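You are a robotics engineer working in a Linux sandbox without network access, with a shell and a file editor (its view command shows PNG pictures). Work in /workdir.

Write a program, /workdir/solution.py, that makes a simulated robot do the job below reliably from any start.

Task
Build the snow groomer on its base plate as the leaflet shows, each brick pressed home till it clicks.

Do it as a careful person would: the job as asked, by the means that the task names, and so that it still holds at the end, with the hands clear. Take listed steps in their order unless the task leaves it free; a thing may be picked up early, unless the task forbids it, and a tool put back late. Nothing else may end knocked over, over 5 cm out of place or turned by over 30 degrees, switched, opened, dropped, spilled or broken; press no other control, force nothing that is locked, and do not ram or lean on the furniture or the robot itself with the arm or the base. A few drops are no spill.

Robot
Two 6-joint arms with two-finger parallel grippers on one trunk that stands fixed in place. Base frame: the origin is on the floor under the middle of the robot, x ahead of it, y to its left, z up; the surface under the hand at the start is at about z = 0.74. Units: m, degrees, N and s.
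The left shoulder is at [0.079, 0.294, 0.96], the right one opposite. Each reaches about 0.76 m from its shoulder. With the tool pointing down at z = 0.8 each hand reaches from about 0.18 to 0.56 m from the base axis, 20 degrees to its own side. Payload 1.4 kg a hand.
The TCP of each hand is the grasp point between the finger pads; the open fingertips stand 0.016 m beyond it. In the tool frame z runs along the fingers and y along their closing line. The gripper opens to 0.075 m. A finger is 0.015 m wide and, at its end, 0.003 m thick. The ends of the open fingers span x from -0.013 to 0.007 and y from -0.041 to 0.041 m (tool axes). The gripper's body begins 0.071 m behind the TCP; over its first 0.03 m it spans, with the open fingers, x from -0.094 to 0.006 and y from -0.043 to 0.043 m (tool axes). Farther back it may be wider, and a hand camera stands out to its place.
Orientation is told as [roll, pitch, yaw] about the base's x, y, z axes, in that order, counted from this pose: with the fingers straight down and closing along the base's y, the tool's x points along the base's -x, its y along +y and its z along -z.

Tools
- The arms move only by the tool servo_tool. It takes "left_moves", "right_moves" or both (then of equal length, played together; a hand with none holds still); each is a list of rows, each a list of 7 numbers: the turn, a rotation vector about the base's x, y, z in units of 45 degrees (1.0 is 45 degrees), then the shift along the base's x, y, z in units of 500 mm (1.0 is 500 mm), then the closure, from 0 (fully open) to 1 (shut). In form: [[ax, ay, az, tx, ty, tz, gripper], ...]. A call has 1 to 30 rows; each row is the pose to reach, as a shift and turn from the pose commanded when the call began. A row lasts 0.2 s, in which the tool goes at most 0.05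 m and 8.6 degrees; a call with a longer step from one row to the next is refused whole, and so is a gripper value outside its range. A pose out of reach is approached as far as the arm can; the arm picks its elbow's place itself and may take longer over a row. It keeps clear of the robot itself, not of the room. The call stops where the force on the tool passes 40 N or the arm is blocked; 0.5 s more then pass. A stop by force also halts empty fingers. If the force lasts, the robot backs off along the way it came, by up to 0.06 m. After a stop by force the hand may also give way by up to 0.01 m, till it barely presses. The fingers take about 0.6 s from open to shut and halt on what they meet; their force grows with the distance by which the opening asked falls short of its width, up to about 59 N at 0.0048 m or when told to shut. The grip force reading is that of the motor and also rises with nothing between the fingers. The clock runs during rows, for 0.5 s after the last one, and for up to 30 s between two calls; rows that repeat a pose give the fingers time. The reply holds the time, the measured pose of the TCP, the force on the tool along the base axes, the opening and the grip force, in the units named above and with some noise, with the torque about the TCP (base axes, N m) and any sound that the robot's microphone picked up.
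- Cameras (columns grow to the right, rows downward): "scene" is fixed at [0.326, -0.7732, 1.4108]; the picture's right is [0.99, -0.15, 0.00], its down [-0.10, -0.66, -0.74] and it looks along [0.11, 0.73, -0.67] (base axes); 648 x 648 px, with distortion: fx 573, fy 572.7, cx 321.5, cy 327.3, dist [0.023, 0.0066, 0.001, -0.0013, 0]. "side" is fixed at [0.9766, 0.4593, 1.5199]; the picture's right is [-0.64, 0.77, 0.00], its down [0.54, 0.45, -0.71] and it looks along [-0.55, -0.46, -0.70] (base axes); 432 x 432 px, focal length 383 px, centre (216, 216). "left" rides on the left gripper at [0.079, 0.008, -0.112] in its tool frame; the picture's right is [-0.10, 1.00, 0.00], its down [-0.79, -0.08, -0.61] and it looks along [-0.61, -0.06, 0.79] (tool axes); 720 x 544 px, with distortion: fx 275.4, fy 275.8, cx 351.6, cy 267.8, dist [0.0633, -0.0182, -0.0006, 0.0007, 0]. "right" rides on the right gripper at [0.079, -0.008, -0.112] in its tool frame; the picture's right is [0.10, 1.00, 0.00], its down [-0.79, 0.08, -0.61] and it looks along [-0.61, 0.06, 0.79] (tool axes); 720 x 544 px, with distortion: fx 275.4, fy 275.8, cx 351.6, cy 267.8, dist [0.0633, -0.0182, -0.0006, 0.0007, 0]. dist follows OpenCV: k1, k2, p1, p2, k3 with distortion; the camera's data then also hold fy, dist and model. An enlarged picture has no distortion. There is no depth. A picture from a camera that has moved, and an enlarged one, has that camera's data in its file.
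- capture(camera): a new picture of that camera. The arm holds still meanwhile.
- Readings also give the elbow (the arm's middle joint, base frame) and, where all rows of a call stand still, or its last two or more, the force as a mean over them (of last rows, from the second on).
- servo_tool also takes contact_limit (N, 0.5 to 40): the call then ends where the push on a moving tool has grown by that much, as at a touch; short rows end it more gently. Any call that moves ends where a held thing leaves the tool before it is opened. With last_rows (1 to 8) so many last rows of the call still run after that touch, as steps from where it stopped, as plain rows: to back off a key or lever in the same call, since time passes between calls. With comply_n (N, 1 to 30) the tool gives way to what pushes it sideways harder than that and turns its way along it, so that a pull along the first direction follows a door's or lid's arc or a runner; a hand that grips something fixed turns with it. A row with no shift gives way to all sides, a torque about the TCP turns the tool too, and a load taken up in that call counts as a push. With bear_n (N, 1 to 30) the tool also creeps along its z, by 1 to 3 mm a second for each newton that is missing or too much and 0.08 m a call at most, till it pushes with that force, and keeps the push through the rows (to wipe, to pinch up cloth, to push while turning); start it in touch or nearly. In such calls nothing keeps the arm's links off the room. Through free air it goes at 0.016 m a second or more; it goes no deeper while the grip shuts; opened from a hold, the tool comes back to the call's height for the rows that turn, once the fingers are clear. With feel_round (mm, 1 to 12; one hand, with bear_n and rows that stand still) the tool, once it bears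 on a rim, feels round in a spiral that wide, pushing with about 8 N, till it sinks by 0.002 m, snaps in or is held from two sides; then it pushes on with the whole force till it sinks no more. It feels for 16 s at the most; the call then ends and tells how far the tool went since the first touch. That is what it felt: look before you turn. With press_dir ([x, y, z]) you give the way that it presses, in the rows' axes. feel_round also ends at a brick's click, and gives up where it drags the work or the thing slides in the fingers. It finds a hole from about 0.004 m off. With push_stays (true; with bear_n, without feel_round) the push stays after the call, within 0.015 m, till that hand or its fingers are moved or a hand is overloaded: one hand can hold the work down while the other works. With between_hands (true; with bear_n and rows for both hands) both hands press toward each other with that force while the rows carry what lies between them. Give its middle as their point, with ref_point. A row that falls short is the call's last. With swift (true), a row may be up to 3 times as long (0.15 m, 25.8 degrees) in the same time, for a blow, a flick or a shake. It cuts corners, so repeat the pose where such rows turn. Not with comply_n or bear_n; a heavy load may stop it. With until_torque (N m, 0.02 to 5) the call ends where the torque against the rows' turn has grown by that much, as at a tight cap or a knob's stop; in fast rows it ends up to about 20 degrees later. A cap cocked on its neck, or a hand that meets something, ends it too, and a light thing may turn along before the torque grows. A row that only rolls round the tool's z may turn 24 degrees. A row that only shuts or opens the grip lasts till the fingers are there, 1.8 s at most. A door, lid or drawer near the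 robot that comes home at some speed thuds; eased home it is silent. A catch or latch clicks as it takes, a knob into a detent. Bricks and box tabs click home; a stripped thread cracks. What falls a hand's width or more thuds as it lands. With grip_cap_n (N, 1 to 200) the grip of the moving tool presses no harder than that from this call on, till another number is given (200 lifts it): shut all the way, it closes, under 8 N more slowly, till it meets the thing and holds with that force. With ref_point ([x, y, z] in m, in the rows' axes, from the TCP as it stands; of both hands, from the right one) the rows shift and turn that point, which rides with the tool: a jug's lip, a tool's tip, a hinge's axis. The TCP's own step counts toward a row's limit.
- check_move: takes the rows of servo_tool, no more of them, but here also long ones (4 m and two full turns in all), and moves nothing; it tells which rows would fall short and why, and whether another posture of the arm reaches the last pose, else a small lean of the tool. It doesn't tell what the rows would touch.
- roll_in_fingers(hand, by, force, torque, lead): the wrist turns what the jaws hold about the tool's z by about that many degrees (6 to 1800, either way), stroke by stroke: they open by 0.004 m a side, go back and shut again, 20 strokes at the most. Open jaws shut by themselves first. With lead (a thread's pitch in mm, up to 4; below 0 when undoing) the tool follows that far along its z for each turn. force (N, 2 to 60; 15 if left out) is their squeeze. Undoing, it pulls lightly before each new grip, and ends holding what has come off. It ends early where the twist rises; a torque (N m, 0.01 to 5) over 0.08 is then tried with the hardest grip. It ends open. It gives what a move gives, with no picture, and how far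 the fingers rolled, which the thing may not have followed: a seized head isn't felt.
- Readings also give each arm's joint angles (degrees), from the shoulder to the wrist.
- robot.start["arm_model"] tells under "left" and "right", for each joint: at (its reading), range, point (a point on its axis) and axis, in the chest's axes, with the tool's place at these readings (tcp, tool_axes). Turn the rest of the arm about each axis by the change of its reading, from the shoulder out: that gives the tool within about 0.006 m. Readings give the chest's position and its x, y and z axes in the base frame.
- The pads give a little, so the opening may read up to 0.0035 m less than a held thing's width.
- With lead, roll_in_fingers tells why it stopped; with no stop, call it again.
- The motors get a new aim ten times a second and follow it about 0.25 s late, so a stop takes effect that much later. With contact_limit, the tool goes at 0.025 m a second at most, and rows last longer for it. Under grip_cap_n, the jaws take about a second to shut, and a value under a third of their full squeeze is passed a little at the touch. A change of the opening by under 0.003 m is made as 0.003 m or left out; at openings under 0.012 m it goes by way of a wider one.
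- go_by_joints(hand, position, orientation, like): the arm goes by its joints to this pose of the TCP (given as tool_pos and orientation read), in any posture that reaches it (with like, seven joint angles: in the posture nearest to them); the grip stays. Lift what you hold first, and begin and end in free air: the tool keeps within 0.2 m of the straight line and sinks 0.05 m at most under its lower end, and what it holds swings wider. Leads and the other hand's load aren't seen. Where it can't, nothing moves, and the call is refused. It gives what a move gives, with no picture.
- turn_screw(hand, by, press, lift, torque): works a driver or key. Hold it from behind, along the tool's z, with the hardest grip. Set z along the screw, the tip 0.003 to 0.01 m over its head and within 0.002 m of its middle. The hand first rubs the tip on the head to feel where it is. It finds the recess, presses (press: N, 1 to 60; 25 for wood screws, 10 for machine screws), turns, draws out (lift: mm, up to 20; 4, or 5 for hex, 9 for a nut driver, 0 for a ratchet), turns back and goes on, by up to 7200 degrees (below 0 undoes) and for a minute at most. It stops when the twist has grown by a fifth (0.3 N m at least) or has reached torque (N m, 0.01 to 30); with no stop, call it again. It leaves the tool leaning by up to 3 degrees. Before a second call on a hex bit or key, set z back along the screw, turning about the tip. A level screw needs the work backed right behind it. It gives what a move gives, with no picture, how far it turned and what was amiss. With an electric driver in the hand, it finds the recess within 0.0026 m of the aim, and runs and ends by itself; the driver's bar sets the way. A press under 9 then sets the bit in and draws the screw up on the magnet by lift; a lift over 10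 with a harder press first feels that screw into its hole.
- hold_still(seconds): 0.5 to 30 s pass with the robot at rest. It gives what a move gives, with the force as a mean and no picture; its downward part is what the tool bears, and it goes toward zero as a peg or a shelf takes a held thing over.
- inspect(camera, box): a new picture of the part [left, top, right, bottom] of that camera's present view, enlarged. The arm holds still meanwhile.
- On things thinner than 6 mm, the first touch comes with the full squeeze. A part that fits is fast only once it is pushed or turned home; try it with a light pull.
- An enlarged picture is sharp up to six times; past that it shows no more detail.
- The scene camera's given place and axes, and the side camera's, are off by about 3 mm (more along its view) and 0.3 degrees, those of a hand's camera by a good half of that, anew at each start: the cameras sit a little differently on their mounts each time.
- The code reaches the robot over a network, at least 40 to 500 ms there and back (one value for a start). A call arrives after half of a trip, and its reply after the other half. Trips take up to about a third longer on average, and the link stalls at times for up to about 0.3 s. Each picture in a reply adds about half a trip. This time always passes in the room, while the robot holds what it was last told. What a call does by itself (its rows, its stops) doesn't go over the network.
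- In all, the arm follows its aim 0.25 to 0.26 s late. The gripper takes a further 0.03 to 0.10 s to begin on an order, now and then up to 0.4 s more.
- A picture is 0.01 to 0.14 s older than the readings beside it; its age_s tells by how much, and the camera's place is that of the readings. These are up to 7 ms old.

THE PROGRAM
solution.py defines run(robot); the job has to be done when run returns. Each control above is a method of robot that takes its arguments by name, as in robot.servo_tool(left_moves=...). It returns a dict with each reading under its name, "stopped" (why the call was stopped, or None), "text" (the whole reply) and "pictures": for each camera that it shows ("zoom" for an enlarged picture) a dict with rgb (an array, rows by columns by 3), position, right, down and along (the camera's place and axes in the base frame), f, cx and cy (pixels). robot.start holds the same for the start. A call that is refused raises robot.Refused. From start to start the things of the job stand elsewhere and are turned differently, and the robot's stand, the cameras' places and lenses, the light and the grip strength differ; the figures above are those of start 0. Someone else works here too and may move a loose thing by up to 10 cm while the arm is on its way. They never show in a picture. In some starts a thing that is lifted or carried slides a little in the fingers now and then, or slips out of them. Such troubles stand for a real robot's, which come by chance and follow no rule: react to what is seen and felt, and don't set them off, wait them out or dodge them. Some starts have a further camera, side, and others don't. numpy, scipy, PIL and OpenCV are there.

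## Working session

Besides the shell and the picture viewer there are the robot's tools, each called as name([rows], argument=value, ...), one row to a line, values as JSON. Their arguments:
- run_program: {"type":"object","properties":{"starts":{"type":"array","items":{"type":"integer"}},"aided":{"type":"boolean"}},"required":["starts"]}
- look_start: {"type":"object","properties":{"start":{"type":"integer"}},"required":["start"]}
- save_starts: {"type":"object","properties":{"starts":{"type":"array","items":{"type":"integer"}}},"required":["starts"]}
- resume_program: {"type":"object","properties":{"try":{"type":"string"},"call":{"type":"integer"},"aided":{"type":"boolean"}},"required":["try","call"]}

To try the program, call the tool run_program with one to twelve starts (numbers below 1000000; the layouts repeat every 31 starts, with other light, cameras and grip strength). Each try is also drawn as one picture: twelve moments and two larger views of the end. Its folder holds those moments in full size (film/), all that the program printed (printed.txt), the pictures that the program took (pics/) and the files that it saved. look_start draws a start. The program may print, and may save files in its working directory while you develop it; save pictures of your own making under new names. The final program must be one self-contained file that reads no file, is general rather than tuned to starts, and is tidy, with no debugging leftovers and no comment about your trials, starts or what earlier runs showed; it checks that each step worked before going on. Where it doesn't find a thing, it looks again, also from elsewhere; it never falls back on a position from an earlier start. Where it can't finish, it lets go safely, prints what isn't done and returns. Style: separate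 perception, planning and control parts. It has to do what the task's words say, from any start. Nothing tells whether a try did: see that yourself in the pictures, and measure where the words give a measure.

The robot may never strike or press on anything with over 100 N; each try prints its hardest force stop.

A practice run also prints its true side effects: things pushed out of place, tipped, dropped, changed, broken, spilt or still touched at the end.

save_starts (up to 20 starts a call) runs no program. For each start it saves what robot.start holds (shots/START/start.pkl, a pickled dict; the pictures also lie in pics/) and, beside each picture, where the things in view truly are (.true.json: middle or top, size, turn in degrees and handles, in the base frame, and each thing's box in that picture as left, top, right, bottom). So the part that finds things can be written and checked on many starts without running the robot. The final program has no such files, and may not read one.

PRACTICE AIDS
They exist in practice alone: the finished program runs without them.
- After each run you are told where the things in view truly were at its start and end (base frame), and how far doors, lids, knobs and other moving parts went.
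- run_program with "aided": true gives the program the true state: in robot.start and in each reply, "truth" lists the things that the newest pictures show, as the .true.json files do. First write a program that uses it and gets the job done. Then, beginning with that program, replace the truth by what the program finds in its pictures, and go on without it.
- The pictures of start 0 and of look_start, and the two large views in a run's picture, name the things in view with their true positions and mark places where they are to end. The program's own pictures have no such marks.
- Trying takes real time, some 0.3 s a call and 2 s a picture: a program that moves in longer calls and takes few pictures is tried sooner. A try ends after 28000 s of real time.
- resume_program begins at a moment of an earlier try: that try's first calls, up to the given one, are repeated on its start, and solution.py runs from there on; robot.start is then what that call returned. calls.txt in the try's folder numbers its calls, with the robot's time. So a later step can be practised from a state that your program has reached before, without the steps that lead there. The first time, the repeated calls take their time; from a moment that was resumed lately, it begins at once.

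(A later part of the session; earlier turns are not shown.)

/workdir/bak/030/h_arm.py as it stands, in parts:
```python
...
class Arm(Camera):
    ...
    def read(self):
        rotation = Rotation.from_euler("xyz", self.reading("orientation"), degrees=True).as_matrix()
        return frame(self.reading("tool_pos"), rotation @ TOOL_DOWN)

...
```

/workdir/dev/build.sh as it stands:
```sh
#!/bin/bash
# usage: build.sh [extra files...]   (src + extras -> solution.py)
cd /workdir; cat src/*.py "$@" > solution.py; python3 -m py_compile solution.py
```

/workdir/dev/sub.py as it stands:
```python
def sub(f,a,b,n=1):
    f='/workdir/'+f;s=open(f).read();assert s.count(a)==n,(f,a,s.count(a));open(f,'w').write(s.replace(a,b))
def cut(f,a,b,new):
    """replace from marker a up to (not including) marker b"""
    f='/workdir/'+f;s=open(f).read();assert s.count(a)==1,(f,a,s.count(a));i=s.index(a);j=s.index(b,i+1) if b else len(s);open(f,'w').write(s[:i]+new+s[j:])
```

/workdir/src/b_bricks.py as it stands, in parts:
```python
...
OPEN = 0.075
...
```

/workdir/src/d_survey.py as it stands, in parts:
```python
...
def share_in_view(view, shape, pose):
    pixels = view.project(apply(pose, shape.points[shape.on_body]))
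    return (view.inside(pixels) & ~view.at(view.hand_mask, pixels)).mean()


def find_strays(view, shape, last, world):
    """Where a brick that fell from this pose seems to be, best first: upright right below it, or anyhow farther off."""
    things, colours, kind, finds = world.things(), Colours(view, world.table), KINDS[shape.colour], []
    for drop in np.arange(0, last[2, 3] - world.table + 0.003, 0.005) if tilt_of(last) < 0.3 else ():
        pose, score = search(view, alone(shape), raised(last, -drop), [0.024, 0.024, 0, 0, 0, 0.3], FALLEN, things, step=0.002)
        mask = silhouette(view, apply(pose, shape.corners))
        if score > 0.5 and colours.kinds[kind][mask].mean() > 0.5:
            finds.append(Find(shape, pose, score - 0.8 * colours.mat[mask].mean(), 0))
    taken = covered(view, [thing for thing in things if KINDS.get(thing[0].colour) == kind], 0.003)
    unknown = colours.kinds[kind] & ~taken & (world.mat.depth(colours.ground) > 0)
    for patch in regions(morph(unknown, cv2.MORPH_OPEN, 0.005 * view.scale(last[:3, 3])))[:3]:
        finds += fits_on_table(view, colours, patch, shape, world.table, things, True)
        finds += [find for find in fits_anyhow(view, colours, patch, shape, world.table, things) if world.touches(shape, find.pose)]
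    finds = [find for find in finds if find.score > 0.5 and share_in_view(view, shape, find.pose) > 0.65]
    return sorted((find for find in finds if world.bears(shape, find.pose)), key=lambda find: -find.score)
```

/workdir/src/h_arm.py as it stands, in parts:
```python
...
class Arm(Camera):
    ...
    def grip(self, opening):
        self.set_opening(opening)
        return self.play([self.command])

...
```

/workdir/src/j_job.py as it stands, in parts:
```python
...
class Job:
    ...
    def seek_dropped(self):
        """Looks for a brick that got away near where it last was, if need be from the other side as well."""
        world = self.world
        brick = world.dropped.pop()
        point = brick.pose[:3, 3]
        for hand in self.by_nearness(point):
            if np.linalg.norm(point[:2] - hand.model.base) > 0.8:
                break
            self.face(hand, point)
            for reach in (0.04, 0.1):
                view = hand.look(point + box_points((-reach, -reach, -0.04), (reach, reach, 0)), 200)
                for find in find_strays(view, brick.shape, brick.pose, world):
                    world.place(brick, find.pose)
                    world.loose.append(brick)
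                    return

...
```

View /tmp/m.png

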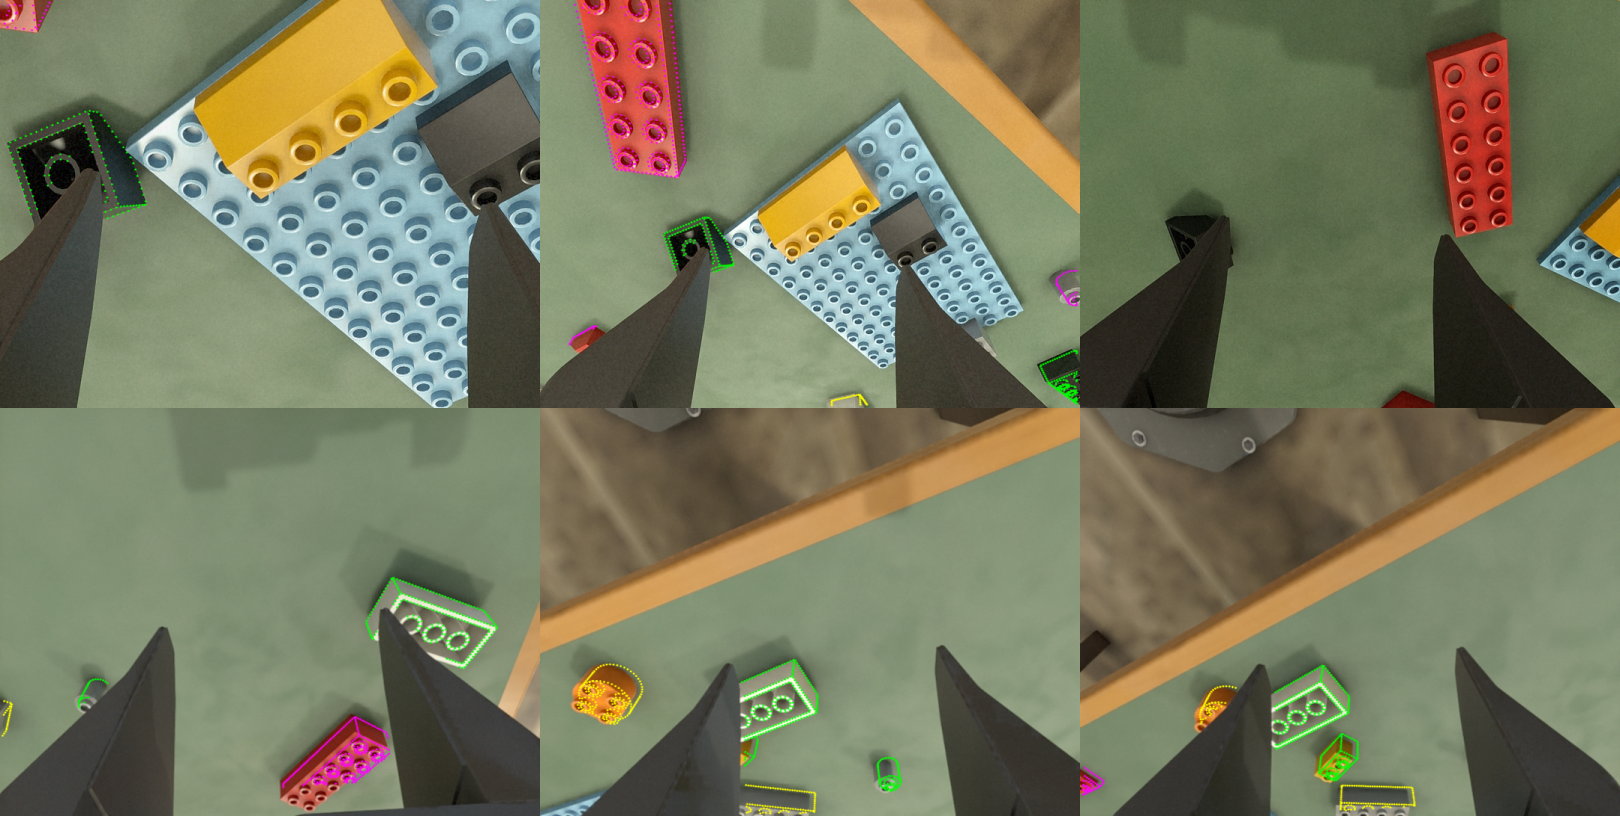

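```bash
cd /workdir; cat > /tmp/e.py <<'E'
exec(open('/workdir/dev/sub.py').read())
sub('src/d_survey.py','share_in_view(view, shape, find.pose) > 0.65','share_in_view(view, shape, find.pose) > 0.48')
sub('src/j_job.py','''            for reach in (0.04, 0.1):
                view''','''            for opening, reach in ((OPEN, 0.04), (OPEN, 0.1), (0, 0.06)):      # a finger may be hiding it
                hand.grip(opening)
                view''')
E
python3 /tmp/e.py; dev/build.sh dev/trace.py
```

```text
(no output)
```

run_program(starts=[148,157,158,159,160,161,162,163])

```text
start 148: the program ran to its end; ended at 1478 s after 921 calls; force stops 7, the hardest at 46 N; side effects: none; picture: runs/036_start148/film.png
truly, at the start (base frame, m): light blue base plate middle [0.594, -0.045, 0.745], turned -24.0 degrees; yellow two-by-four sloped brick middle [0.768, -0.321, 0.752], turned -123.0 degrees; grey two-by-four brick middle [0.446, 0.242, 0.752], turned -102.0 degrees; black two-by-two sloped brick middle [0.501, -0.258, 0.752], turned -58.0 degrees; black two-by-two sloped brick middle [0.563, -0.177, 0.752], turned 180.0 degrees; black two-by-four brick middle [0.637, -0.258, 0.752], turned 49.0 degrees; black two-by-four brick middle [0.398, 0.107, 0.752], turned -99.0 degrees; red two-by-six brick middle [0.69, 0.315, 0.752], turned -140.0 degrees; yellow one-by-two brick middle [0.481, 0.086, 0.752], turned -158.0 degrees; yellow one-by-two brick middle [0.657, 0.221, 0.752], turned 120.0 degrees; red two-by-six brick middle [0.426, -0.043, 0.752], turned -62.0 degrees; white two-by-four brick middle [0.506, 0.209, 0.752], turned -93.0 degrees; red two-by-four sloped brick middle [0.469, -0.192, 0.752], turned -88.0 degrees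; red two-by-four building plate middle [0.437, -0.444, 0.745], turned 14.0 degrees; orange round brick middle [0.538, 0.331, 0.752], turned -60.0 degrees; grey round brick middle [0.41, 0.357, 0.752], turned 41.0 degrees
truly, at the end (base frame, m): light blue base plate middle [0.532, 0.18, 0.745], turned -87.0 degrees; yellow two-by-four sloped brick middle [0.536, 0.1, 0.758], turned -87.0 degrees; grey two-by-four brick middle [0.527, 0.26, 0.758], turned -177.0 degrees; black two-by-two sloped brick middle [0.565, 0.15, 0.758], turned -87.0 degrees; black two-by-two sloped brick middle [0.502, 0.146, 0.758], turned -87.0 degrees; black two-by-four brick middle [0.563, 0.198, 0.758], turned -87.0 degrees; black two-by-four brick middle [0.499, 0.194, 0.758], turned -87.0 degrees; red two-by-six brick middle [0.53, 0.212, 0.777], turned -177.0 degrees; yellow one-by-two brick middle [0.501, 0.154, 0.777], turned -176.0 degrees; yellow one-by-two brick middle [0.565, 0.158, 0.777], turned -177.0 degrees; red two-by-six brick middle [0.532, 0.18, 0.777], turned 3.0 degrees; white two-by-four brick middle [0.532, 0.18, 0.797], turned -177.0 degrees; red two-by-four sloped brick middle [0.53, 0.212, 0.797], turned 93.0 degrees; red two-by-four building plate middle [0.532, 0.18, 0.809], turned -177.0 degrees; orange round brick middle [0.532, 0.18, 0.822], turned 94.0 degrees; grey round brick middle [0.506, 0.202, 0.816], turned -49.0 degrees

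start 157: the program ran to its end; ended at 1065 s after 659 calls; force stops 0; side effects: none; picture: runs/036_start157/film.png
truly, at the start (base frame, m): light blue base plate middle [0.58, -0.097, 0.745], turned 24.0 degrees; yellow two-by-four sloped brick middle [0.596, -0.489, 0.752], turned -54.0 degrees; grey two-by-four brick middle [0.424, 0.208, 0.752], turned -121.0 degrees; black two-by-two sloped brick middle [0.438, -0.622, 0.752], turned -178.0 degrees; black two-by-two sloped brick middle [0.505, -0.39, 0.752], turned -26.0 degrees; black two-by-four brick middle [0.573, -0.244, 0.752], turned -109.0 degrees; black two-by-four brick middle [0.533, 0.146, 0.752], turned -102.0 degrees; red two-by-six brick middle [0.448, 0.096, 0.752], turned 77.0 degrees; yellow one-by-two brick middle [0.405, -0.099, 0.752], turned -174.0 degrees; yellow one-by-two brick middle [0.356, 0.172, 0.752], turned 92.0 degrees; red two-by-six brick middle [0.363, -0.58, 0.752], turned 84.0 degrees; white two-by-four brick middle [0.429, -0.169, 0.752], turned -103.0 degrees; red two-by-four sloped brick middle [0.413, -0.335, 0.752], turned 165.0 degrees; red two-by-four building plate middle [0.487, -0.493, 0.745], turned -72.0 degrees; orange round brick middle [0.599, 0.045, 0.752], turned -76.0 degrees; grey round brick middle [0.359, 0.046, 0.752], turned 15.0 degrees
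truly, at the end (base frame, m): light blue base plate middle [0.427, -0.153, 0.745], turned 104.0 degrees; yellow two-by-four sloped brick middle [0.446, -0.23, 0.758], turned -76.0 degrees; grey two-by-four brick middle [0.408, -0.075, 0.758], turned -166.0 degrees; black two-by-two sloped brick middle [0.466, -0.176, 0.758], turned -76.0 degrees; black two-by-two sloped brick middle [0.404, -0.191, 0.758], turned -76.0 degrees; black two-by-four brick middle [0.392, -0.145, 0.758], turned -76.0 degrees; black two-by-four brick middle [0.455, -0.13, 0.758], turned -76.0 degrees; red two-by-six brick middle [0.42, -0.122, 0.777], turned 14.0 degrees; yellow one-by-two brick middle [0.402, -0.184, 0.777], turned 14.0 degrees; yellow one-by-two brick middle [0.464, -0.168, 0.777], turned 14.0 degrees; red two-by-six brick middle [0.427, -0.153, 0.777], turned -166.0 degrees; white two-by-four brick middle [0.427, -0.153, 0.797], turned -166.0 degrees; red two-by-four sloped brick middle [0.42, -0.122, 0.797], turned 104.0 degrees; red two-by-four building plate middle [0.427, -0.153, 0.809], turned 14.0 degrees; orange round brick middle [0.427, -0.153, 0.822], turned -76.0 degrees; grey round brick middle [0.398, -0.135, 0.816], turned -65.0 degrees
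the right hand touched something on its way down

start 158: the program ran to its end; ended at 1100 s after 617 calls; force stops 0; side effects: none; picture: runs/036_start158/film.png
truly, at the start (base frame, m): light blue base plate middle [0.432, -0.115, 0.745], turned 111.0 degrees; yellow two-by-four sloped brick middle [0.612, -0.445, 0.752], turned -164.0 degrees; grey two-by-four brick middle [0.34, 0.2, 0.752], turned -97.0 degrees; black two-by-two sloped brick middle [0.42, -0.413, 0.752], turned 24.0 degrees; black two-by-two sloped brick middle [0.378, -0.336, 0.752], turned 153.0 degrees; black two-by-four brick middle [0.581, -0.1, 0.752], turned -30.0 degrees; black two-by-four brick middle [0.57, 0.118, 0.752], turned 30.0 degrees; red two-by-six brick middle [0.623, 0.234, 0.752], turned -84.0 degrees; yellow one-by-two brick middle [0.39, 0.063, 0.752], turned -9.0 degrees; yellow one-by-two brick middle [0.353, 0.129, 0.752], turned 162.0 degrees; red two-by-six brick middle [0.63, -0.328, 0.752], turned -32.0 degrees; white two-by-four brick middle [0.328, 0.306, 0.752], turned -121.0 degrees; red two-by-four sloped brick middle [0.385, -0.495, 0.752], turned 133.0 degrees; red two-by-four building plate middle [0.497, -0.573, 0.745], turned -70.0 degrees; orange round brick middle [0.397, 0.265, 0.752], turned 77.0 degrees; grey round brick middle [0.292, -0.086, 0.752], turned 132.0 degrees
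truly, at the end (base frame, m): light blue base plate middle [0.445, -0.121, 0.745], turned 110.0 degrees; yellow two-by-four sloped brick middle [0.473, -0.196, 0.758], turned -70.0 degrees; grey two-by-four brick middle [0.418, -0.046, 0.758], turned -160.0 degrees; black two-by-two sloped brick middle [0.486, -0.14, 0.758], turned -70.0 degrees; black two-by-two sloped brick middle [0.426, -0.162, 0.758], turned -70.0 degrees; black two-by-four brick middle [0.47, -0.095, 0.758], turned -70.0 degrees; black two-by-four brick middle [0.41, -0.117, 0.758], turned -70.0 degrees; red two-by-six brick middle [0.434, -0.091, 0.777], turned 20.0 degrees; yellow one-by-two brick middle [0.483, -0.133, 0.777], turned -160.0 degrees; yellow one-by-two brick middle [0.423, -0.155, 0.777], turned 20.0 degrees; red two-by-six brick middle [0.445, -0.121, 0.777], turned -160.0 degrees; white two-by-four brick middle [0.445, -0.121, 0.796], turned -160.0 degrees; red two-by-four sloped brick middle [0.434, -0.091, 0.797], turned 110.0 degrees; red two-by-four building plate middle [0.445, -0.121, 0.809], turned 20.0 degrees; orange round brick middle [0.445, -0.121, 0.822], turned 110.0 degrees; grey round brick middle [0.414, -0.107, 0.816], turned 68.0 degrees

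start 159: the program ran to its end; ended at 1177 s after 705 calls; force stops 6, the hardest at 44 N; side effects: none; picture: runs/036_start159/film.png
truly, at the start (base frame, m): light blue base plate middle [0.527, -0.096, 0.745], turned 92.0 degrees; yellow two-by-four sloped brick middle [0.495, -0.268, 0.752], turned 83.0 degrees; grey two-by-four brick middle [0.526, 0.09, 0.752], turned -121.0 degrees; black two-by-two sloped brick middle [0.647, -0.402, 0.752], turned -50.0 degrees; black two-by-two sloped brick middle [0.581, -0.453, 0.752], turned 104.0 degrees; black two-by-four brick middle [0.498, -0.402, 0.752], turned 167.0 degrees; black two-by-four brick middle [0.402, -0.02, 0.752], turned -169.0 degrees; red two-by-six brick middle [0.601, 0.359, 0.752], turned -36.0 degrees; yellow one-by-two brick middle [0.677, -0.024, 0.752], turned 180.0 degrees; yellow one-by-two brick middle [0.454, 0.092, 0.752], turned -64.0 degrees; red two-by-six brick middle [0.639, -0.303, 0.752], turned -143.0 degrees; white two-by-four brick middle [0.424, 0.32, 0.752], turned 142.0 degrees; red two-by-four sloped brick middle [0.481, -0.554, 0.752], turned -117.0 degrees; red two-by-four building plate middle [0.373, -0.142, 0.745], turned 90.0 degrees; orange round brick middle [0.374, 0.046, 0.752], turned 122.0 degrees; grey round brick middle [0.517, 0.193, 0.752], turned -179.0 degrees
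truly, at the end (base frame, m): light blue base plate middle [0.472, -0.238, 0.745], turned 75.0 degrees; yellow two-by-four sloped brick middle [0.493, -0.16, 0.758], turned 75.0 degrees; grey two-by-four brick middle [0.451, -0.315, 0.758], turned 165.0 degrees; black two-by-two sloped brick middle [0.45, -0.198, 0.758], turned 75.0 degrees; black two-by-two sloped brick middle [0.511, -0.215, 0.758], turned 75.0 degrees; black two-by-four brick middle [0.499, -0.261, 0.758], turned -105.0 degrees; black two-by-four brick middle [0.437, -0.245, 0.758], turned -105.0 degrees; red two-by-six brick middle [0.464, -0.268, 0.777], turned -15.0 degrees; yellow one-by-two brick middle [0.447, -0.206, 0.777], turned -15.0 degrees; yellow one-by-two brick middle [0.509, -0.223, 0.777], turned -15.0 degrees; red two-by-six brick middle [0.472, -0.237, 0.777], turned -15.0 degrees; white two-by-four brick middle [0.472, -0.238, 0.797], turned -15.0 degrees; red two-by-four sloped brick middle [0.464, -0.268, 0.797], turned -105.0 degrees; red two-by-four building plate middle [0.472, -0.238, 0.809], turned -15.0 degrees; orange round brick middle [0.472, -0.238, 0.822], turned -16.0 degrees; grey round brick middle [0.489, -0.267, 0.816], turned -101.0 degrees
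the yellow 2x4 slope isn't where it was
the right hand touched something on its way down

start 160: the program ran to its end; ended at 1461 s after 799 calls; force stops 6, the hardest at 46 N; side effects: none; picture: runs/036_start160/film.png
truly, at the start (base frame, m): light blue base plate middle [0.489, -0.115, 0.745], turned 94.0 degrees; yellow two-by-four sloped brick middle [0.431, -0.476, 0.752], turned -101.0 degrees; grey two-by-four brick middle [0.339, 0.3, 0.752], turned -15.0 degrees; black two-by-two sloped brick middle [0.709, -0.389, 0.752], turned 18.0 degrees; black two-by-two sloped brick middle [0.474, -0.348, 0.752], turned -5.0 degrees; black two-by-four brick middle [0.66, -0.313, 0.752], turned 117.0 degrees; black two-by-four brick middle [0.436, 0.045, 0.752], turned -96.0 degrees; red two-by-six brick middle [0.421, 0.213, 0.752], turned -127.0 degrees; yellow one-by-two brick middle [0.381, 0.01, 0.752], turned 18.0 degrees; yellow one-by-two brick middle [0.602, 0.057, 0.752], turned 160.0 degrees; red two-by-six brick middle [0.329, -0.411, 0.752], turned 79.0 degrees; white two-by-four brick middle [0.544, 0.325, 0.752], turned 114.0 degrees; red two-by-four sloped brick middle [0.605, -0.508, 0.752], turned 147.0 degrees; red two-by-four building plate middle [0.392, -0.302, 0.745], turned 24.0 degrees; orange round brick middle [0.357, -0.237, 0.752], turned -121.0 degrees; grey round brick middle [0.486, 0.057, 0.752], turned 63.0 degrees
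truly, at the end (base frame, m): light blue base plate middle [0.45, -0.119, 0.745], turned 103.0 degrees; yellow two-by-four sloped brick middle [0.432, -0.041, 0.758], turned 103.0 degrees; grey two-by-four brick middle [0.468, -0.197, 0.758], turned 13.0 degrees; black two-by-two sloped brick middle [0.412, -0.095, 0.758], turned 103.0 degrees; black two-by-two sloped brick middle [0.474, -0.081, 0.758], turned 103.0 degrees; black two-by-four brick middle [0.423, -0.142, 0.758], turned -77.0 degrees; black two-by-four brick middle [0.485, -0.128, 0.758], turned 103.0 degrees; red two-by-six brick middle [0.457, -0.15, 0.777], turned -167.0 degrees; yellow one-by-two brick middle [0.476, -0.089, 0.777], turned -167.0 degrees; yellow one-by-two brick middle [0.414, -0.103, 0.777], turned -167.0 degrees; red two-by-six brick middle [0.45, -0.119, 0.777], turned 13.0 degrees; white two-by-four brick middle [0.45, -0.119, 0.796], turned 13.0 degrees; red two-by-four sloped brick middle [0.457, -0.15, 0.797], turned -77.0 degrees; red two-by-four building plate middle [0.45, -0.119, 0.809], turned 13.0 degrees; orange round brick middle [0.45, -0.119, 0.822], turned 13.0 degrees; grey round brick middle [0.479, -0.137, 0.816], turned 168.0 degrees

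start 161: the program ran to its end; ended at 1416 s after 782 calls; force stops 4, the hardest at 47 N; side effects: none; picture: runs/036_start161/film.png
truly, at the start (base frame, m): light blue base plate middle [0.499, -0.118, 0.745], turned -6.0 degrees; yellow two-by-four sloped brick middle [0.371, -0.261, 0.752], turned -12.0 degrees; grey two-by-four brick middle [0.442, 0.37, 0.752], turned -10.0 degrees; black two-by-two sloped brick middle [0.651, -0.586, 0.752], turned -141.0 degrees; black two-by-two sloped brick middle [0.405, -0.416, 0.752], turned 30.0 degrees; black two-by-four brick middle [0.45, -0.276, 0.752], turned 90.0 degrees; black two-by-four brick middle [0.561, 0.082, 0.752], turned 58.0 degrees; red two-by-six brick middle [0.54, 0.255, 0.752], turned 75.0 degrees; yellow one-by-two brick middle [0.626, 0.016, 0.752], turned -161.0 degrees; yellow one-by-two brick middle [0.574, 0.149, 0.752], turned 167.0 degrees; red two-by-six brick middle [0.496, -0.436, 0.752], turned -87.0 degrees; white two-by-four brick middle [0.411, 0.203, 0.752], turned 43.0 degrees; red two-by-four sloped brick middle [0.734, -0.385, 0.752], turned 147.0 degrees; red two-by-four building plate middle [0.577, -0.271, 0.745], turned 56.0 degrees; orange round brick middle [0.376, 0.054, 0.752], turned -144.0 degrees; grey round brick middle [0.365, -0.07, 0.752], turned 56.0 degrees
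truly, at the end (base frame, m): light blue base plate middle [0.464, -0.13, 0.745], turned -29.0 degrees; yellow two-by-four sloped brick middle [0.394, -0.091, 0.758], turned 151.0 degrees; grey two-by-four brick middle [0.534, -0.169, 0.758], turned -119.0 degrees; black two-by-two sloped brick middle [0.421, -0.142, 0.758], turned 151.0 degrees; black two-by-two sloped brick middle [0.452, -0.086, 0.758], turned 151.0 degrees; black two-by-four brick middle [0.494, -0.11, 0.758], turned -29.0 degrees; black two-by-four brick middle [0.463, -0.165, 0.758], turned 151.0 degrees; red two-by-six brick middle [0.492, -0.145, 0.777], turned -119.0 degrees; yellow one-by-two brick middle [0.428, -0.146, 0.777], turned -119.0 degrees; yellow one-by-two brick middle [0.459, -0.09, 0.777], turned -119.0 degrees; red two-by-six brick middle [0.464, -0.13, 0.777], turned 61.0 degrees; white two-by-four brick middle [0.464, -0.13, 0.796], turned 61.0 degrees; red two-by-four sloped brick middle [0.492, -0.145, 0.797], turned -29.0 degrees; red two-by-four building plate middle [0.464, -0.13, 0.809], turned 61.0 degrees; orange round brick middle [0.464, -0.13, 0.822], turned 61.0 degrees; grey round brick middle [0.497, -0.12, 0.816], turned -100.0 degrees

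start 162: the program ran to its end; ended at 1538 s after 789 calls; force stops 0; side effects: none; picture: runs/036_start162/film.png
truly, at the start (base frame, m): light blue base plate middle [0.62, -0.016, 0.745], turned 21.0 degrees; yellow two-by-four sloped brick middle [0.651, -0.49, 0.752], turned 132.0 degrees; grey two-by-four brick middle [0.57, 0.192, 0.752], turned -87.0 degrees; black two-by-two sloped brick middle [0.443, -0.422, 0.752], turned 159.0 degrees; black two-by-two sloped brick middle [0.533, -0.376, 0.752], turned 19.0 degrees; black two-by-four brick middle [0.636, -0.289, 0.752], turned 19.0 degrees; black two-by-four brick middle [0.441, 0.185, 0.752], turned 61.0 degrees; red two-by-six brick middle [0.544, 0.305, 0.752], turned 132.0 degrees; yellow one-by-two brick middle [0.473, -0.109, 0.752], turned -94.0 degrees; yellow one-by-two brick middle [0.428, 0.28, 0.752], turned -166.0 degrees; red two-by-six brick middle [0.527, -0.484, 0.752], turned 65.0 degrees; white two-by-four brick middle [0.416, 0.046, 0.752], turned -8.0 degrees; red two-by-four sloped brick middle [0.452, -0.274, 0.752], turned -118.0 degrees; red two-by-four building plate middle [0.592, -0.176, 0.745], turned 110.0 degrees; orange round brick middle [0.501, 0.388, 0.752], turned -84.0 degrees; grey round brick middle [0.62, 0.14, 0.752], turned -165.0 degrees
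truly, at the end (base frame, m): light blue base plate middle [0.493, -0.119, 0.745], turned 105.0 degrees; yellow two-by-four sloped brick middle [0.509, -0.181, 0.758], turned 105.0 degrees; grey two-by-four brick middle [0.472, -0.042, 0.758], turned 15.0 degrees; black two-by-two sloped brick middle [0.47, -0.159, 0.758], turned -75.0 degrees; black two-by-two sloped brick middle [0.532, -0.142, 0.758], turned -75.0 degrees; black two-by-four brick middle [0.458, -0.112, 0.758], turned 105.0 degrees; black two-by-four brick middle [0.519, -0.096, 0.758], turned -75.0 degrees; red two-by-six brick middle [0.484, -0.089, 0.777], turned 15.0 degrees; yellow one-by-two brick middle [0.468, -0.151, 0.777], turned -165.0 degrees; yellow one-by-two brick middle [0.53, -0.134, 0.777], turned -165.0 degrees; red two-by-six brick middle [0.493, -0.119, 0.777], turned 15.0 degrees; white two-by-four brick middle [0.493, -0.119, 0.797], turned 15.0 degrees; red two-by-four sloped brick middle [0.484, -0.088, 0.797], turned 105.0 degrees; red two-by-four building plate middle [0.493, -0.119, 0.809], turned 15.0 degrees; orange round brick middle [0.493, -0.12, 0.822], turned -75.0 degrees; grey round brick middle [0.463, -0.102, 0.816], turned 137.0 degrees
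something is in the way of the red 2x4 plate
the black 2x2 slope isn't where it was

start 163: the program ran to its end; ended at 3294 s after 1901 calls; force stops 0; side effects: none; picture: runs/036_start163/film.png
truly, at the start (base frame, m): light blue base plate middle [0.596, -0.054, 0.745], turned -100.0 degrees; yellow two-by-four sloped brick middle [0.425, 0.142, 0.752], turned 99.0 degrees; grey two-by-four brick middle [0.579, 0.157, 0.752], turned 48.0 degrees; black two-by-two sloped brick middle [0.614, -0.318, 0.752], turned -79.0 degrees; black two-by-two sloped brick middle [0.372, -0.055, 0.752], turned 126.0 degrees; black two-by-four brick middle [0.408, -0.388, 0.752], turned 59.0 degrees; black two-by-four brick middle [0.446, -0.068, 0.752], turned -62.0 degrees; red two-by-six brick middle [0.414, 0.343, 0.752], turned 76.0 degrees; yellow one-by-two brick middle [0.657, 0.314, 0.752], turned 106.0 degrees; yellow one-by-two brick middle [0.371, 0.239, 0.752], turned -126.0 degrees; red two-by-six brick middle [0.577, -0.209, 0.752], turned 180.0 degrees; white two-by-four brick middle [0.399, 0.031, 0.752], turned -168.0 degrees; red two-by-four sloped brick middle [0.551, -0.504, 0.752], turned 29.0 degrees; red two-by-four building plate middle [0.528, -0.355, 0.745], turned -66.0 degrees; orange round brick middle [0.493, 0.223, 0.752], turned 169.0 degrees; grey round brick middle [0.372, 0.187, 0.752], turned 170.0 degrees
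truly, at the end (base frame, m): light blue base plate middle [0.412, -0.199, 0.745], turned -105.0 degrees; yellow two-by-four sloped brick middle [0.391, -0.277, 0.758], turned -105.0 degrees; grey two-by-four brick middle [0.433, -0.122, 0.758], turned 165.0 degrees; black two-by-two sloped brick middle [0.435, -0.239, 0.758], turned -105.0 degrees; black two-by-two sloped brick middle [0.373, -0.222, 0.758], turned -105.0 degrees; black two-by-four brick middle [0.385, -0.176, 0.758], turned 75.0 degrees; black two-by-four brick middle [0.447, -0.192, 0.758], turned 75.0 degrees; red two-by-six brick middle [0.412, -0.412, 0.752], turned -105.0 degrees; yellow one-by-two brick middle [0.437, -0.231, 0.777], turned 165.0 degrees; yellow one-by-two brick middle [0.375, -0.215, 0.777], turned 165.0 degrees; red two-by-six brick middle [0.412, -0.2, 0.777], turned 165.0 degrees; white two-by-four brick middle [0.399, 0.031, 0.752], turned -168.0 degrees; red two-by-four sloped brick middle [0.551, -0.504, 0.752], turned 29.0 degrees; red two-by-four building plate middle [0.528, -0.355, 0.745], turned -66.0 degrees; orange round brick middle [0.493, 0.223, 0.752], turned 169.0 degrees; grey round brick middle [0.372, 0.187, 0.752], turned 170.0 degrees
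the robot refused a call: row 1 steps farther than a row can; nothing moved
the red 2x6 brick touches something on its way in
the red 2x6 brick touches something on its way in
the red 2x6 brick touches something on its way in
the red 2x6 brick touches something on its way in
the red 2x6 brick touches something on its way in
the red 2x6 brick touches something on its way in
the red 2x6 brick touches something on its way in
the red 2x6 brick touches something on its way in
the red 2x6 brick touches something on its way in
the red 2x6 brick touches something on its way in
the red 2x6 brick touches something on its way in
the red 2x6 brick touches something on its way in
the red 2x6 brick touches something on its way in
the red 2x6 brick touches something on its way in
```

```bash
cd /workdir; cat dev/show.sh; grep -n "STEP\|MISHAP\|DONE\|found\|SHADE\|STRAY" runs/036_start162/trace.txt | cut -c1-220 | head -40
```

```text
#!/bin/bash
# usage: show.sh RUN_START [from [to]]  -- compact trace
f=$(ls -d /workdir/runs/$1*)/trace.txt
awk -F'[][]' -v a=${2:-0} -v b=${3:-99999} '$2+0>=a && $2+0<=b' $f | grep -v "${SKIP:-held 0.[6-9]\|model 0.[6-9]\|near 0.[6-9]}" | sed "s/  */ /g; s/~ {.bear_n[^}]*}/~/; s/it sank and bears again, or is held from two sides/SANK/; s/ T -\?[0-9][^d]*dt/ dt/; s/the \(left\|right\) tool went since the first touch/went/; s/ | off/ off/; s/ sc / s /" | cut -c1-${W:-130}
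7:[27]    found red 2x4 slope 0.82/-0.6, red 2x4 plate 0.71/-0.8, black 2x2 slope 0.70/-1.3, black 2x2 slope 0.58/-1.4, black 2x2 slope 0.65/-0.8, yellow 1x2 0.77/-0.7, red 2x6 0.79/-0.9, white 2x4 0.71/-1.3 | missing 8
15:[54]    found red 2x6 0.79/-0.7, orange round 0.73/-0.6, yellow 1x2 0.76/-0.3, white 2x4 0.71/-1.3, white 2x4 0.60/-0.4, white 2x4 0.76/0.3 | missing 2
19:[59]    found grey round 0.55/-0.7, yellow 2x4 slope 0.55/-0.1 | missing 0
20:[59] SHADE black [ 0.64 -0.29] -1.43 -1.5 -1.5 -1.4 -1.3 -1.0
21:[59] SHADE white [0.42 0.05] 0.24 0.2 0.2 0.2 0.2 0.3 0.3
22:[59] SHADE black [0.44 0.19] -1.31 -1.4 -1.4 -1.3 -1.3 -1.3 -1.1 -1.0 -0.9
23:[59] SHADE grey [0.57 0.19] -0.46 -0.6 -0.5 -0.4 -0.4
24:[59] STEP relay yellow 1x2 brick right 0/32 cost 3.5 from [ 0.47  -0.108] to [ 0.55 -0.31] t=129
30:[76] STEP relay red 2x4 plate right 20/64 cost 4.9 from [ 0.59  -0.173] to [ 0.51 -0.37] t=173
38:[91] MISHAP something is in the way of the red 2x4 plate
40:[100]    found  | missing 0
41:[100] STEP drag right 30/25t cost 4.5 from [ 0.621 -0.016] to [ 0.49 -0.13] t=218
47:[119] STEP BUILD grey 2x4 brick left 20/32 cost 2.5 from [0.57  0.195] to [-0.08  0.  ] t=254
64:[142]    DONE short 0 q [ 42.  63.  44.  60. 105.  55.]
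65:[142] STEP relay yellow 2x4 slope right 45/64 cost 6.9 from [ 0.655 -0.495] to [ 0.45 -0.49] t=305
72:[160] STEP BUILD yellow 2x4 slope right 0/64 cost 0.7 from [ 0.449 -0.491] to [0.08 0.  ] t=344
173:[252]    DONE short 0 q [ 19.  50.  72.  60.  91. -86.]
174:[252] STEP BUILD black 2x2 slope right 0/32 cost 0.2 from [ 0.446 -0.422] to [ 0.032 -0.032] t=490
194:[281]    DONE short 0 q [ 25.  44.  83.  54.  91. -80.]
195:[281] STEP relay red 2x4 slope right 0/32 cost 5.0 from [ 0.453 -0.274] to [ 0.45 -0.43] t=542
201:[297] STEP BUILD black 2x2 slope right 0/32 cost 0.2 from [ 0.438 -0.267] to [0.032 0.032] t=576
203:[299] MISHAP the black 2x2 slope isn't where it was
204:[305]    found black 2x2 slope 0.61/-1.4 | missing 0
205:[305] STEP BUILD black 2x2 slope right 10/32 cost 0.8 from [ 0.536 -0.377] to [0.032 0.032] t=585
225:[329]    DONE short 0 q [ 18.  60.  53.  71. 102.  92.]
226:[329] STEP relay black 2x4 brick right 30/32 cost 4.4 from [ 0.637 -0.286] to [ 0.45 -0.31] t=636
232:[345] STEP BUILD black 2x4 brick right 0/32 cost 0.2 from [ 0.448 -0.311] to [-0.016 -0.032] t=670
253:[373]    DONE short 0 q [ 31.  48.  76.  58.  91. -75.]
254:[373] STEP relay black 2x4 brick right 40/32 cost 5.5 from [0.441 0.187] to [ 0.45 -0.31] t=718
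260:[388] STEP BUILD black 2x4 brick right 0/32 cost 0.2 from [ 0.45  -0.311] to [-0.016  0.032] t=750
278:[414]    DONE short 0 q [19. 60. 53. 69. 91. 94.]
279:[414] STEP BUILD yellow 1x2 brick right 0/32 cost 0.0 from [ 0.55 -0.31] to [ 0.024 -0.032] t=790
302:[447]    DONE short 0 q [15. 42. 83. 56. 92. 89.]
303:[447] STEP relay yellow 1x2 brick left 0/16 cost 5.5 from [0.428 0.282] to [0.41 0.11] t=847
309:[464] STEP BUILD yellow 1x2 brick right -10/32 cost 1.8 from [0.41  0.109] to [0.024 0.032] t=886
325:[488]    DONE short 0 q [12. 62. 50. 72. 82. 86.]
326:[488] STEP BUILD red 2x6 brick right 10/32 cost 0.8 from [ 0.531 -0.482] to [0. 0.] t=942
347:[517]    DONE short 0 q [23. 52. 64. 56. 93.  7.]
348:[517] STEP relay red 2x6 brick left 0/32 cost 17.9 from [0.544 0.307] to [0.45 0.15] t=1000
354:[533] STEP relay red 2x6 brick right 40/32 cost 8.1 from [0.45 0.15] to [ 0.55 -0.29] t=1035
```

```bash
cd /workdir; grep -n "STEP\|MISHAP\|DONE\|STRAY\|CAL" runs/036_start163/trace.txt | cut -c1-200 | head -70
```

```text
18:[56] CAL right [0.2, 0.6, 0.7, 9.7, -2.4, -1.5, 0.8, 0.0, 0.3] [1.8, -0.3, -0.2, -7.7, -6.2, -3.4, -0.2, -0.3, -0.3] tips True table 0.7410
19:[56] CAL left [-0.1, -0.2, 0.6, 1.4, 0.6, -3.1, 0.5, -0.1, 0.8] [1.2, -1.8, 4.0, 3.1, -1.7, -0.9, 0.1, 0.2, 0.3] tips True table 0.7410
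24:[56] STEP relay black 2x4 brick right 0/32 cost 3.9 from [ 0.448 -0.07 ] to [ 0.45 -0.49] t=102
30:[74] STEP relay red 2x6 brick right 30/32 cost 5.7 from [ 0.579 -0.211] to [ 0.61 -0.43] t=153
36:[89] STEP drag right 30/25t cost 4.2 from [ 0.597 -0.056] to [ 0.47 -0.17] t=177
42:[108] STEP drag right 0/25t cost 3.5 from [ 0.492 -0.169] to [ 0.47 -0.17] t=205
48:[127] STEP relay grey 2x4 brick left 30/32 cost 6.0 from [0.579 0.159] to [ 0.49 -0.01] t=232
54:[144] STEP BUILD grey 2x4 brick right 0/32 cost 1.0 from [ 0.49  -0.011] to [-0.08  0.  ] t=263
78:[174]    DONE short 0 q [25. 58. 53. 58. 93. 42.]
79:[174] STEP relay yellow 2x4 slope left 0/64 cost 6.2 from [0.426 0.143] to [0.39 0.11] t=313
85:[190] STEP BUILD yellow 2x4 slope right -10/64 cost 2.3 from [0.39  0.112] to [0.08 0.  ] t=344
109:[219]    DONE short 1 q [ -2.  26. 113.  30.  83. 105.]
116:[231] STEP BUILD black 2x2 slope right 0/32 cost 0.2 from [ 0.374 -0.057] to [ 0.032 -0.032] t=428
139:[258]    DONE short 0 q [ 24.  32. 101.  37.  92. -50.]
140:[258] STEP relay black 2x2 slope right 20/32 cost 5.0 from [ 0.617 -0.32 ] to [ 0.57 -0.29] t=464
146:[274] STEP BUILD black 2x2 slope right 0/32 cost 0.2 from [ 0.572 -0.289] to [0.032 0.032] t=487
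199:[329]    DONE short 0 q [ 18.  39.  89.  41.  89. -56.]
200:[329] STEP BUILD black 2x4 brick right 0/32 cost 0.2 from [ 0.41  -0.391] to [-0.016 -0.032] t=554
246:[377]    DONE short 0 q [ 30.  33. 101.  36.  92. -44.]
247:[377] STEP BUILD black 2x4 brick right 0/32 cost 0.2 from [ 0.449 -0.491] to [-0.016  0.032] t=618
271:[409]    DONE short 0 q [ 24.  42.  83.  44.  92. -50.]
272:[409] STEP relay yellow 1x2 brick left 0/16 cost 3.3 from [0.372 0.24 ] to [0.37 0.11] t=671
278:[424] STEP BUILD yellow 1x2 brick right 0/32 cost 0.0 from [0.37  0.107] to [ 0.024 -0.032] t=702
300:[451]    DONE short 1 q [ 25.  25. 108.  37.  92. -50.]
306:[461] STEP relay yellow 1x2 brick left 30/32 cost 4.3 from [0.658 0.315] to [0.37 0.11] t=766
312:[478] STEP BUILD yellow 1x2 brick right 0/32 cost 0.0 from [0.372 0.109] to [0.024 0.032] t=799
339:[510]    DONE short 0 q [ 19.  35.  94.  42.  91. -55.]
340:[510] STEP BUILD red 2x6 brick right 20/32 cost 4.5 from [ 0.612 -0.43 ] to [0. 0.] t=849
372:[545] MISHAP the robot refused a call: row 1 steps farther than a row can; nothing moved
395:[594] STEP relay red 2x6 brick left 20/32 cost 5.7 from [0.415 0.345] to [ 0.49 -0.01] t=994
423:[660] STEP BUILD red 2x6 brick right 0/32 cost 0.9 from [ 0.492 -0.011] to [0. 0.] t=1112
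445:[693] MISHAP the red 2x6 brick touches something on its way in
469:[751] STEP BUILD red 2x6 brick right 0/32 cost 0.8 from [ 0.409 -0.411] to [0. 0.] t=1276
491:[784] MISHAP the red 2x6 brick touches something on its way in
515:[842] STEP BUILD red 2x6 brick right 10/32 cost 0.8 from [ 0.411 -0.408] to [0. 0.] t=1442
537:[873] MISHAP the red 2x6 brick touches something on its way in
561:[931] STEP BUILD red 2x6 brick right 10/32 cost 0.8 from [ 0.41 -0.41] to [0. 0.] t=1601
583:[962] MISHAP the red 2x6 brick touches something on its way in
607:[1020] STEP BUILD red 2x6 brick right 0/32 cost 1.8 from [ 0.41  -0.409] to [0. 0.] t=1760
629:[1051] MISHAP the red 2x6 brick touches something on its way in
653:[1110] STEP BUILD red 2x6 brick right 0/32 cost 1.8 from [ 0.411 -0.409] to [0. 0.] t=1920
675:[1142] MISHAP the red 2x6 brick touches something on its way in
699:[1200] STEP BUILD red 2x6 brick right 10/32 cost 1.8 from [ 0.411 -0.409] to [0. 0.] t=2084
721:[1231] MISHAP the red 2x6 brick touches something on its way in
745:[1289] STEP BUILD red 2x6 brick right 10/32 cost 1.8 from [ 0.412 -0.409] to [0. 0.] t=2243
767:[1322] MISHAP the red 2x6 brick touches something on its way in
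791:[1380] STEP BUILD red 2x6 brick right -10/25t cost 2.1 from [ 0.409 -0.41 ] to [0. 0.] t=2404
820:[1426] MISHAP the red 2x6 brick touches something on its way in
845:[1485] STEP BUILD red 2x6 brick right -10/25t cost 2.1 from [ 0.411 -0.412] to [0. 0.] t=2574
870:[1523] MISHAP the red 2x6 brick touches something on its way in
894:[1582] STEP BUILD red 2x6 brick right 20/32 cost 2.2 from [ 0.411 -0.407] to [0. 0.] t=2738
916:[1614] MISHAP the red 2x6 brick touches something on its way in
940:[1672] STEP BUILD red 2x6 brick right 0/32 cost 2.8 from [ 0.411 -0.411] to [0. 0.] t=2894
962:[1704] MISHAP the red 2x6 brick touches something on its way in
986:[1762] STEP BUILD red 2x6 brick right 0/32 cost 2.8 from [ 0.411 -0.41 ] to [0. 0.] t=3052
1008:[1794] MISHAP the red 2x6 brick touches something on its way in
1032:[1853] STEP BUILD red 2x6 brick right 10/32 cost 2.8 from [ 0.409 -0.409] to [0. 0.] t=3215
1054:[1884] MISHAP the red 2x6 brick touches something on its way in
```

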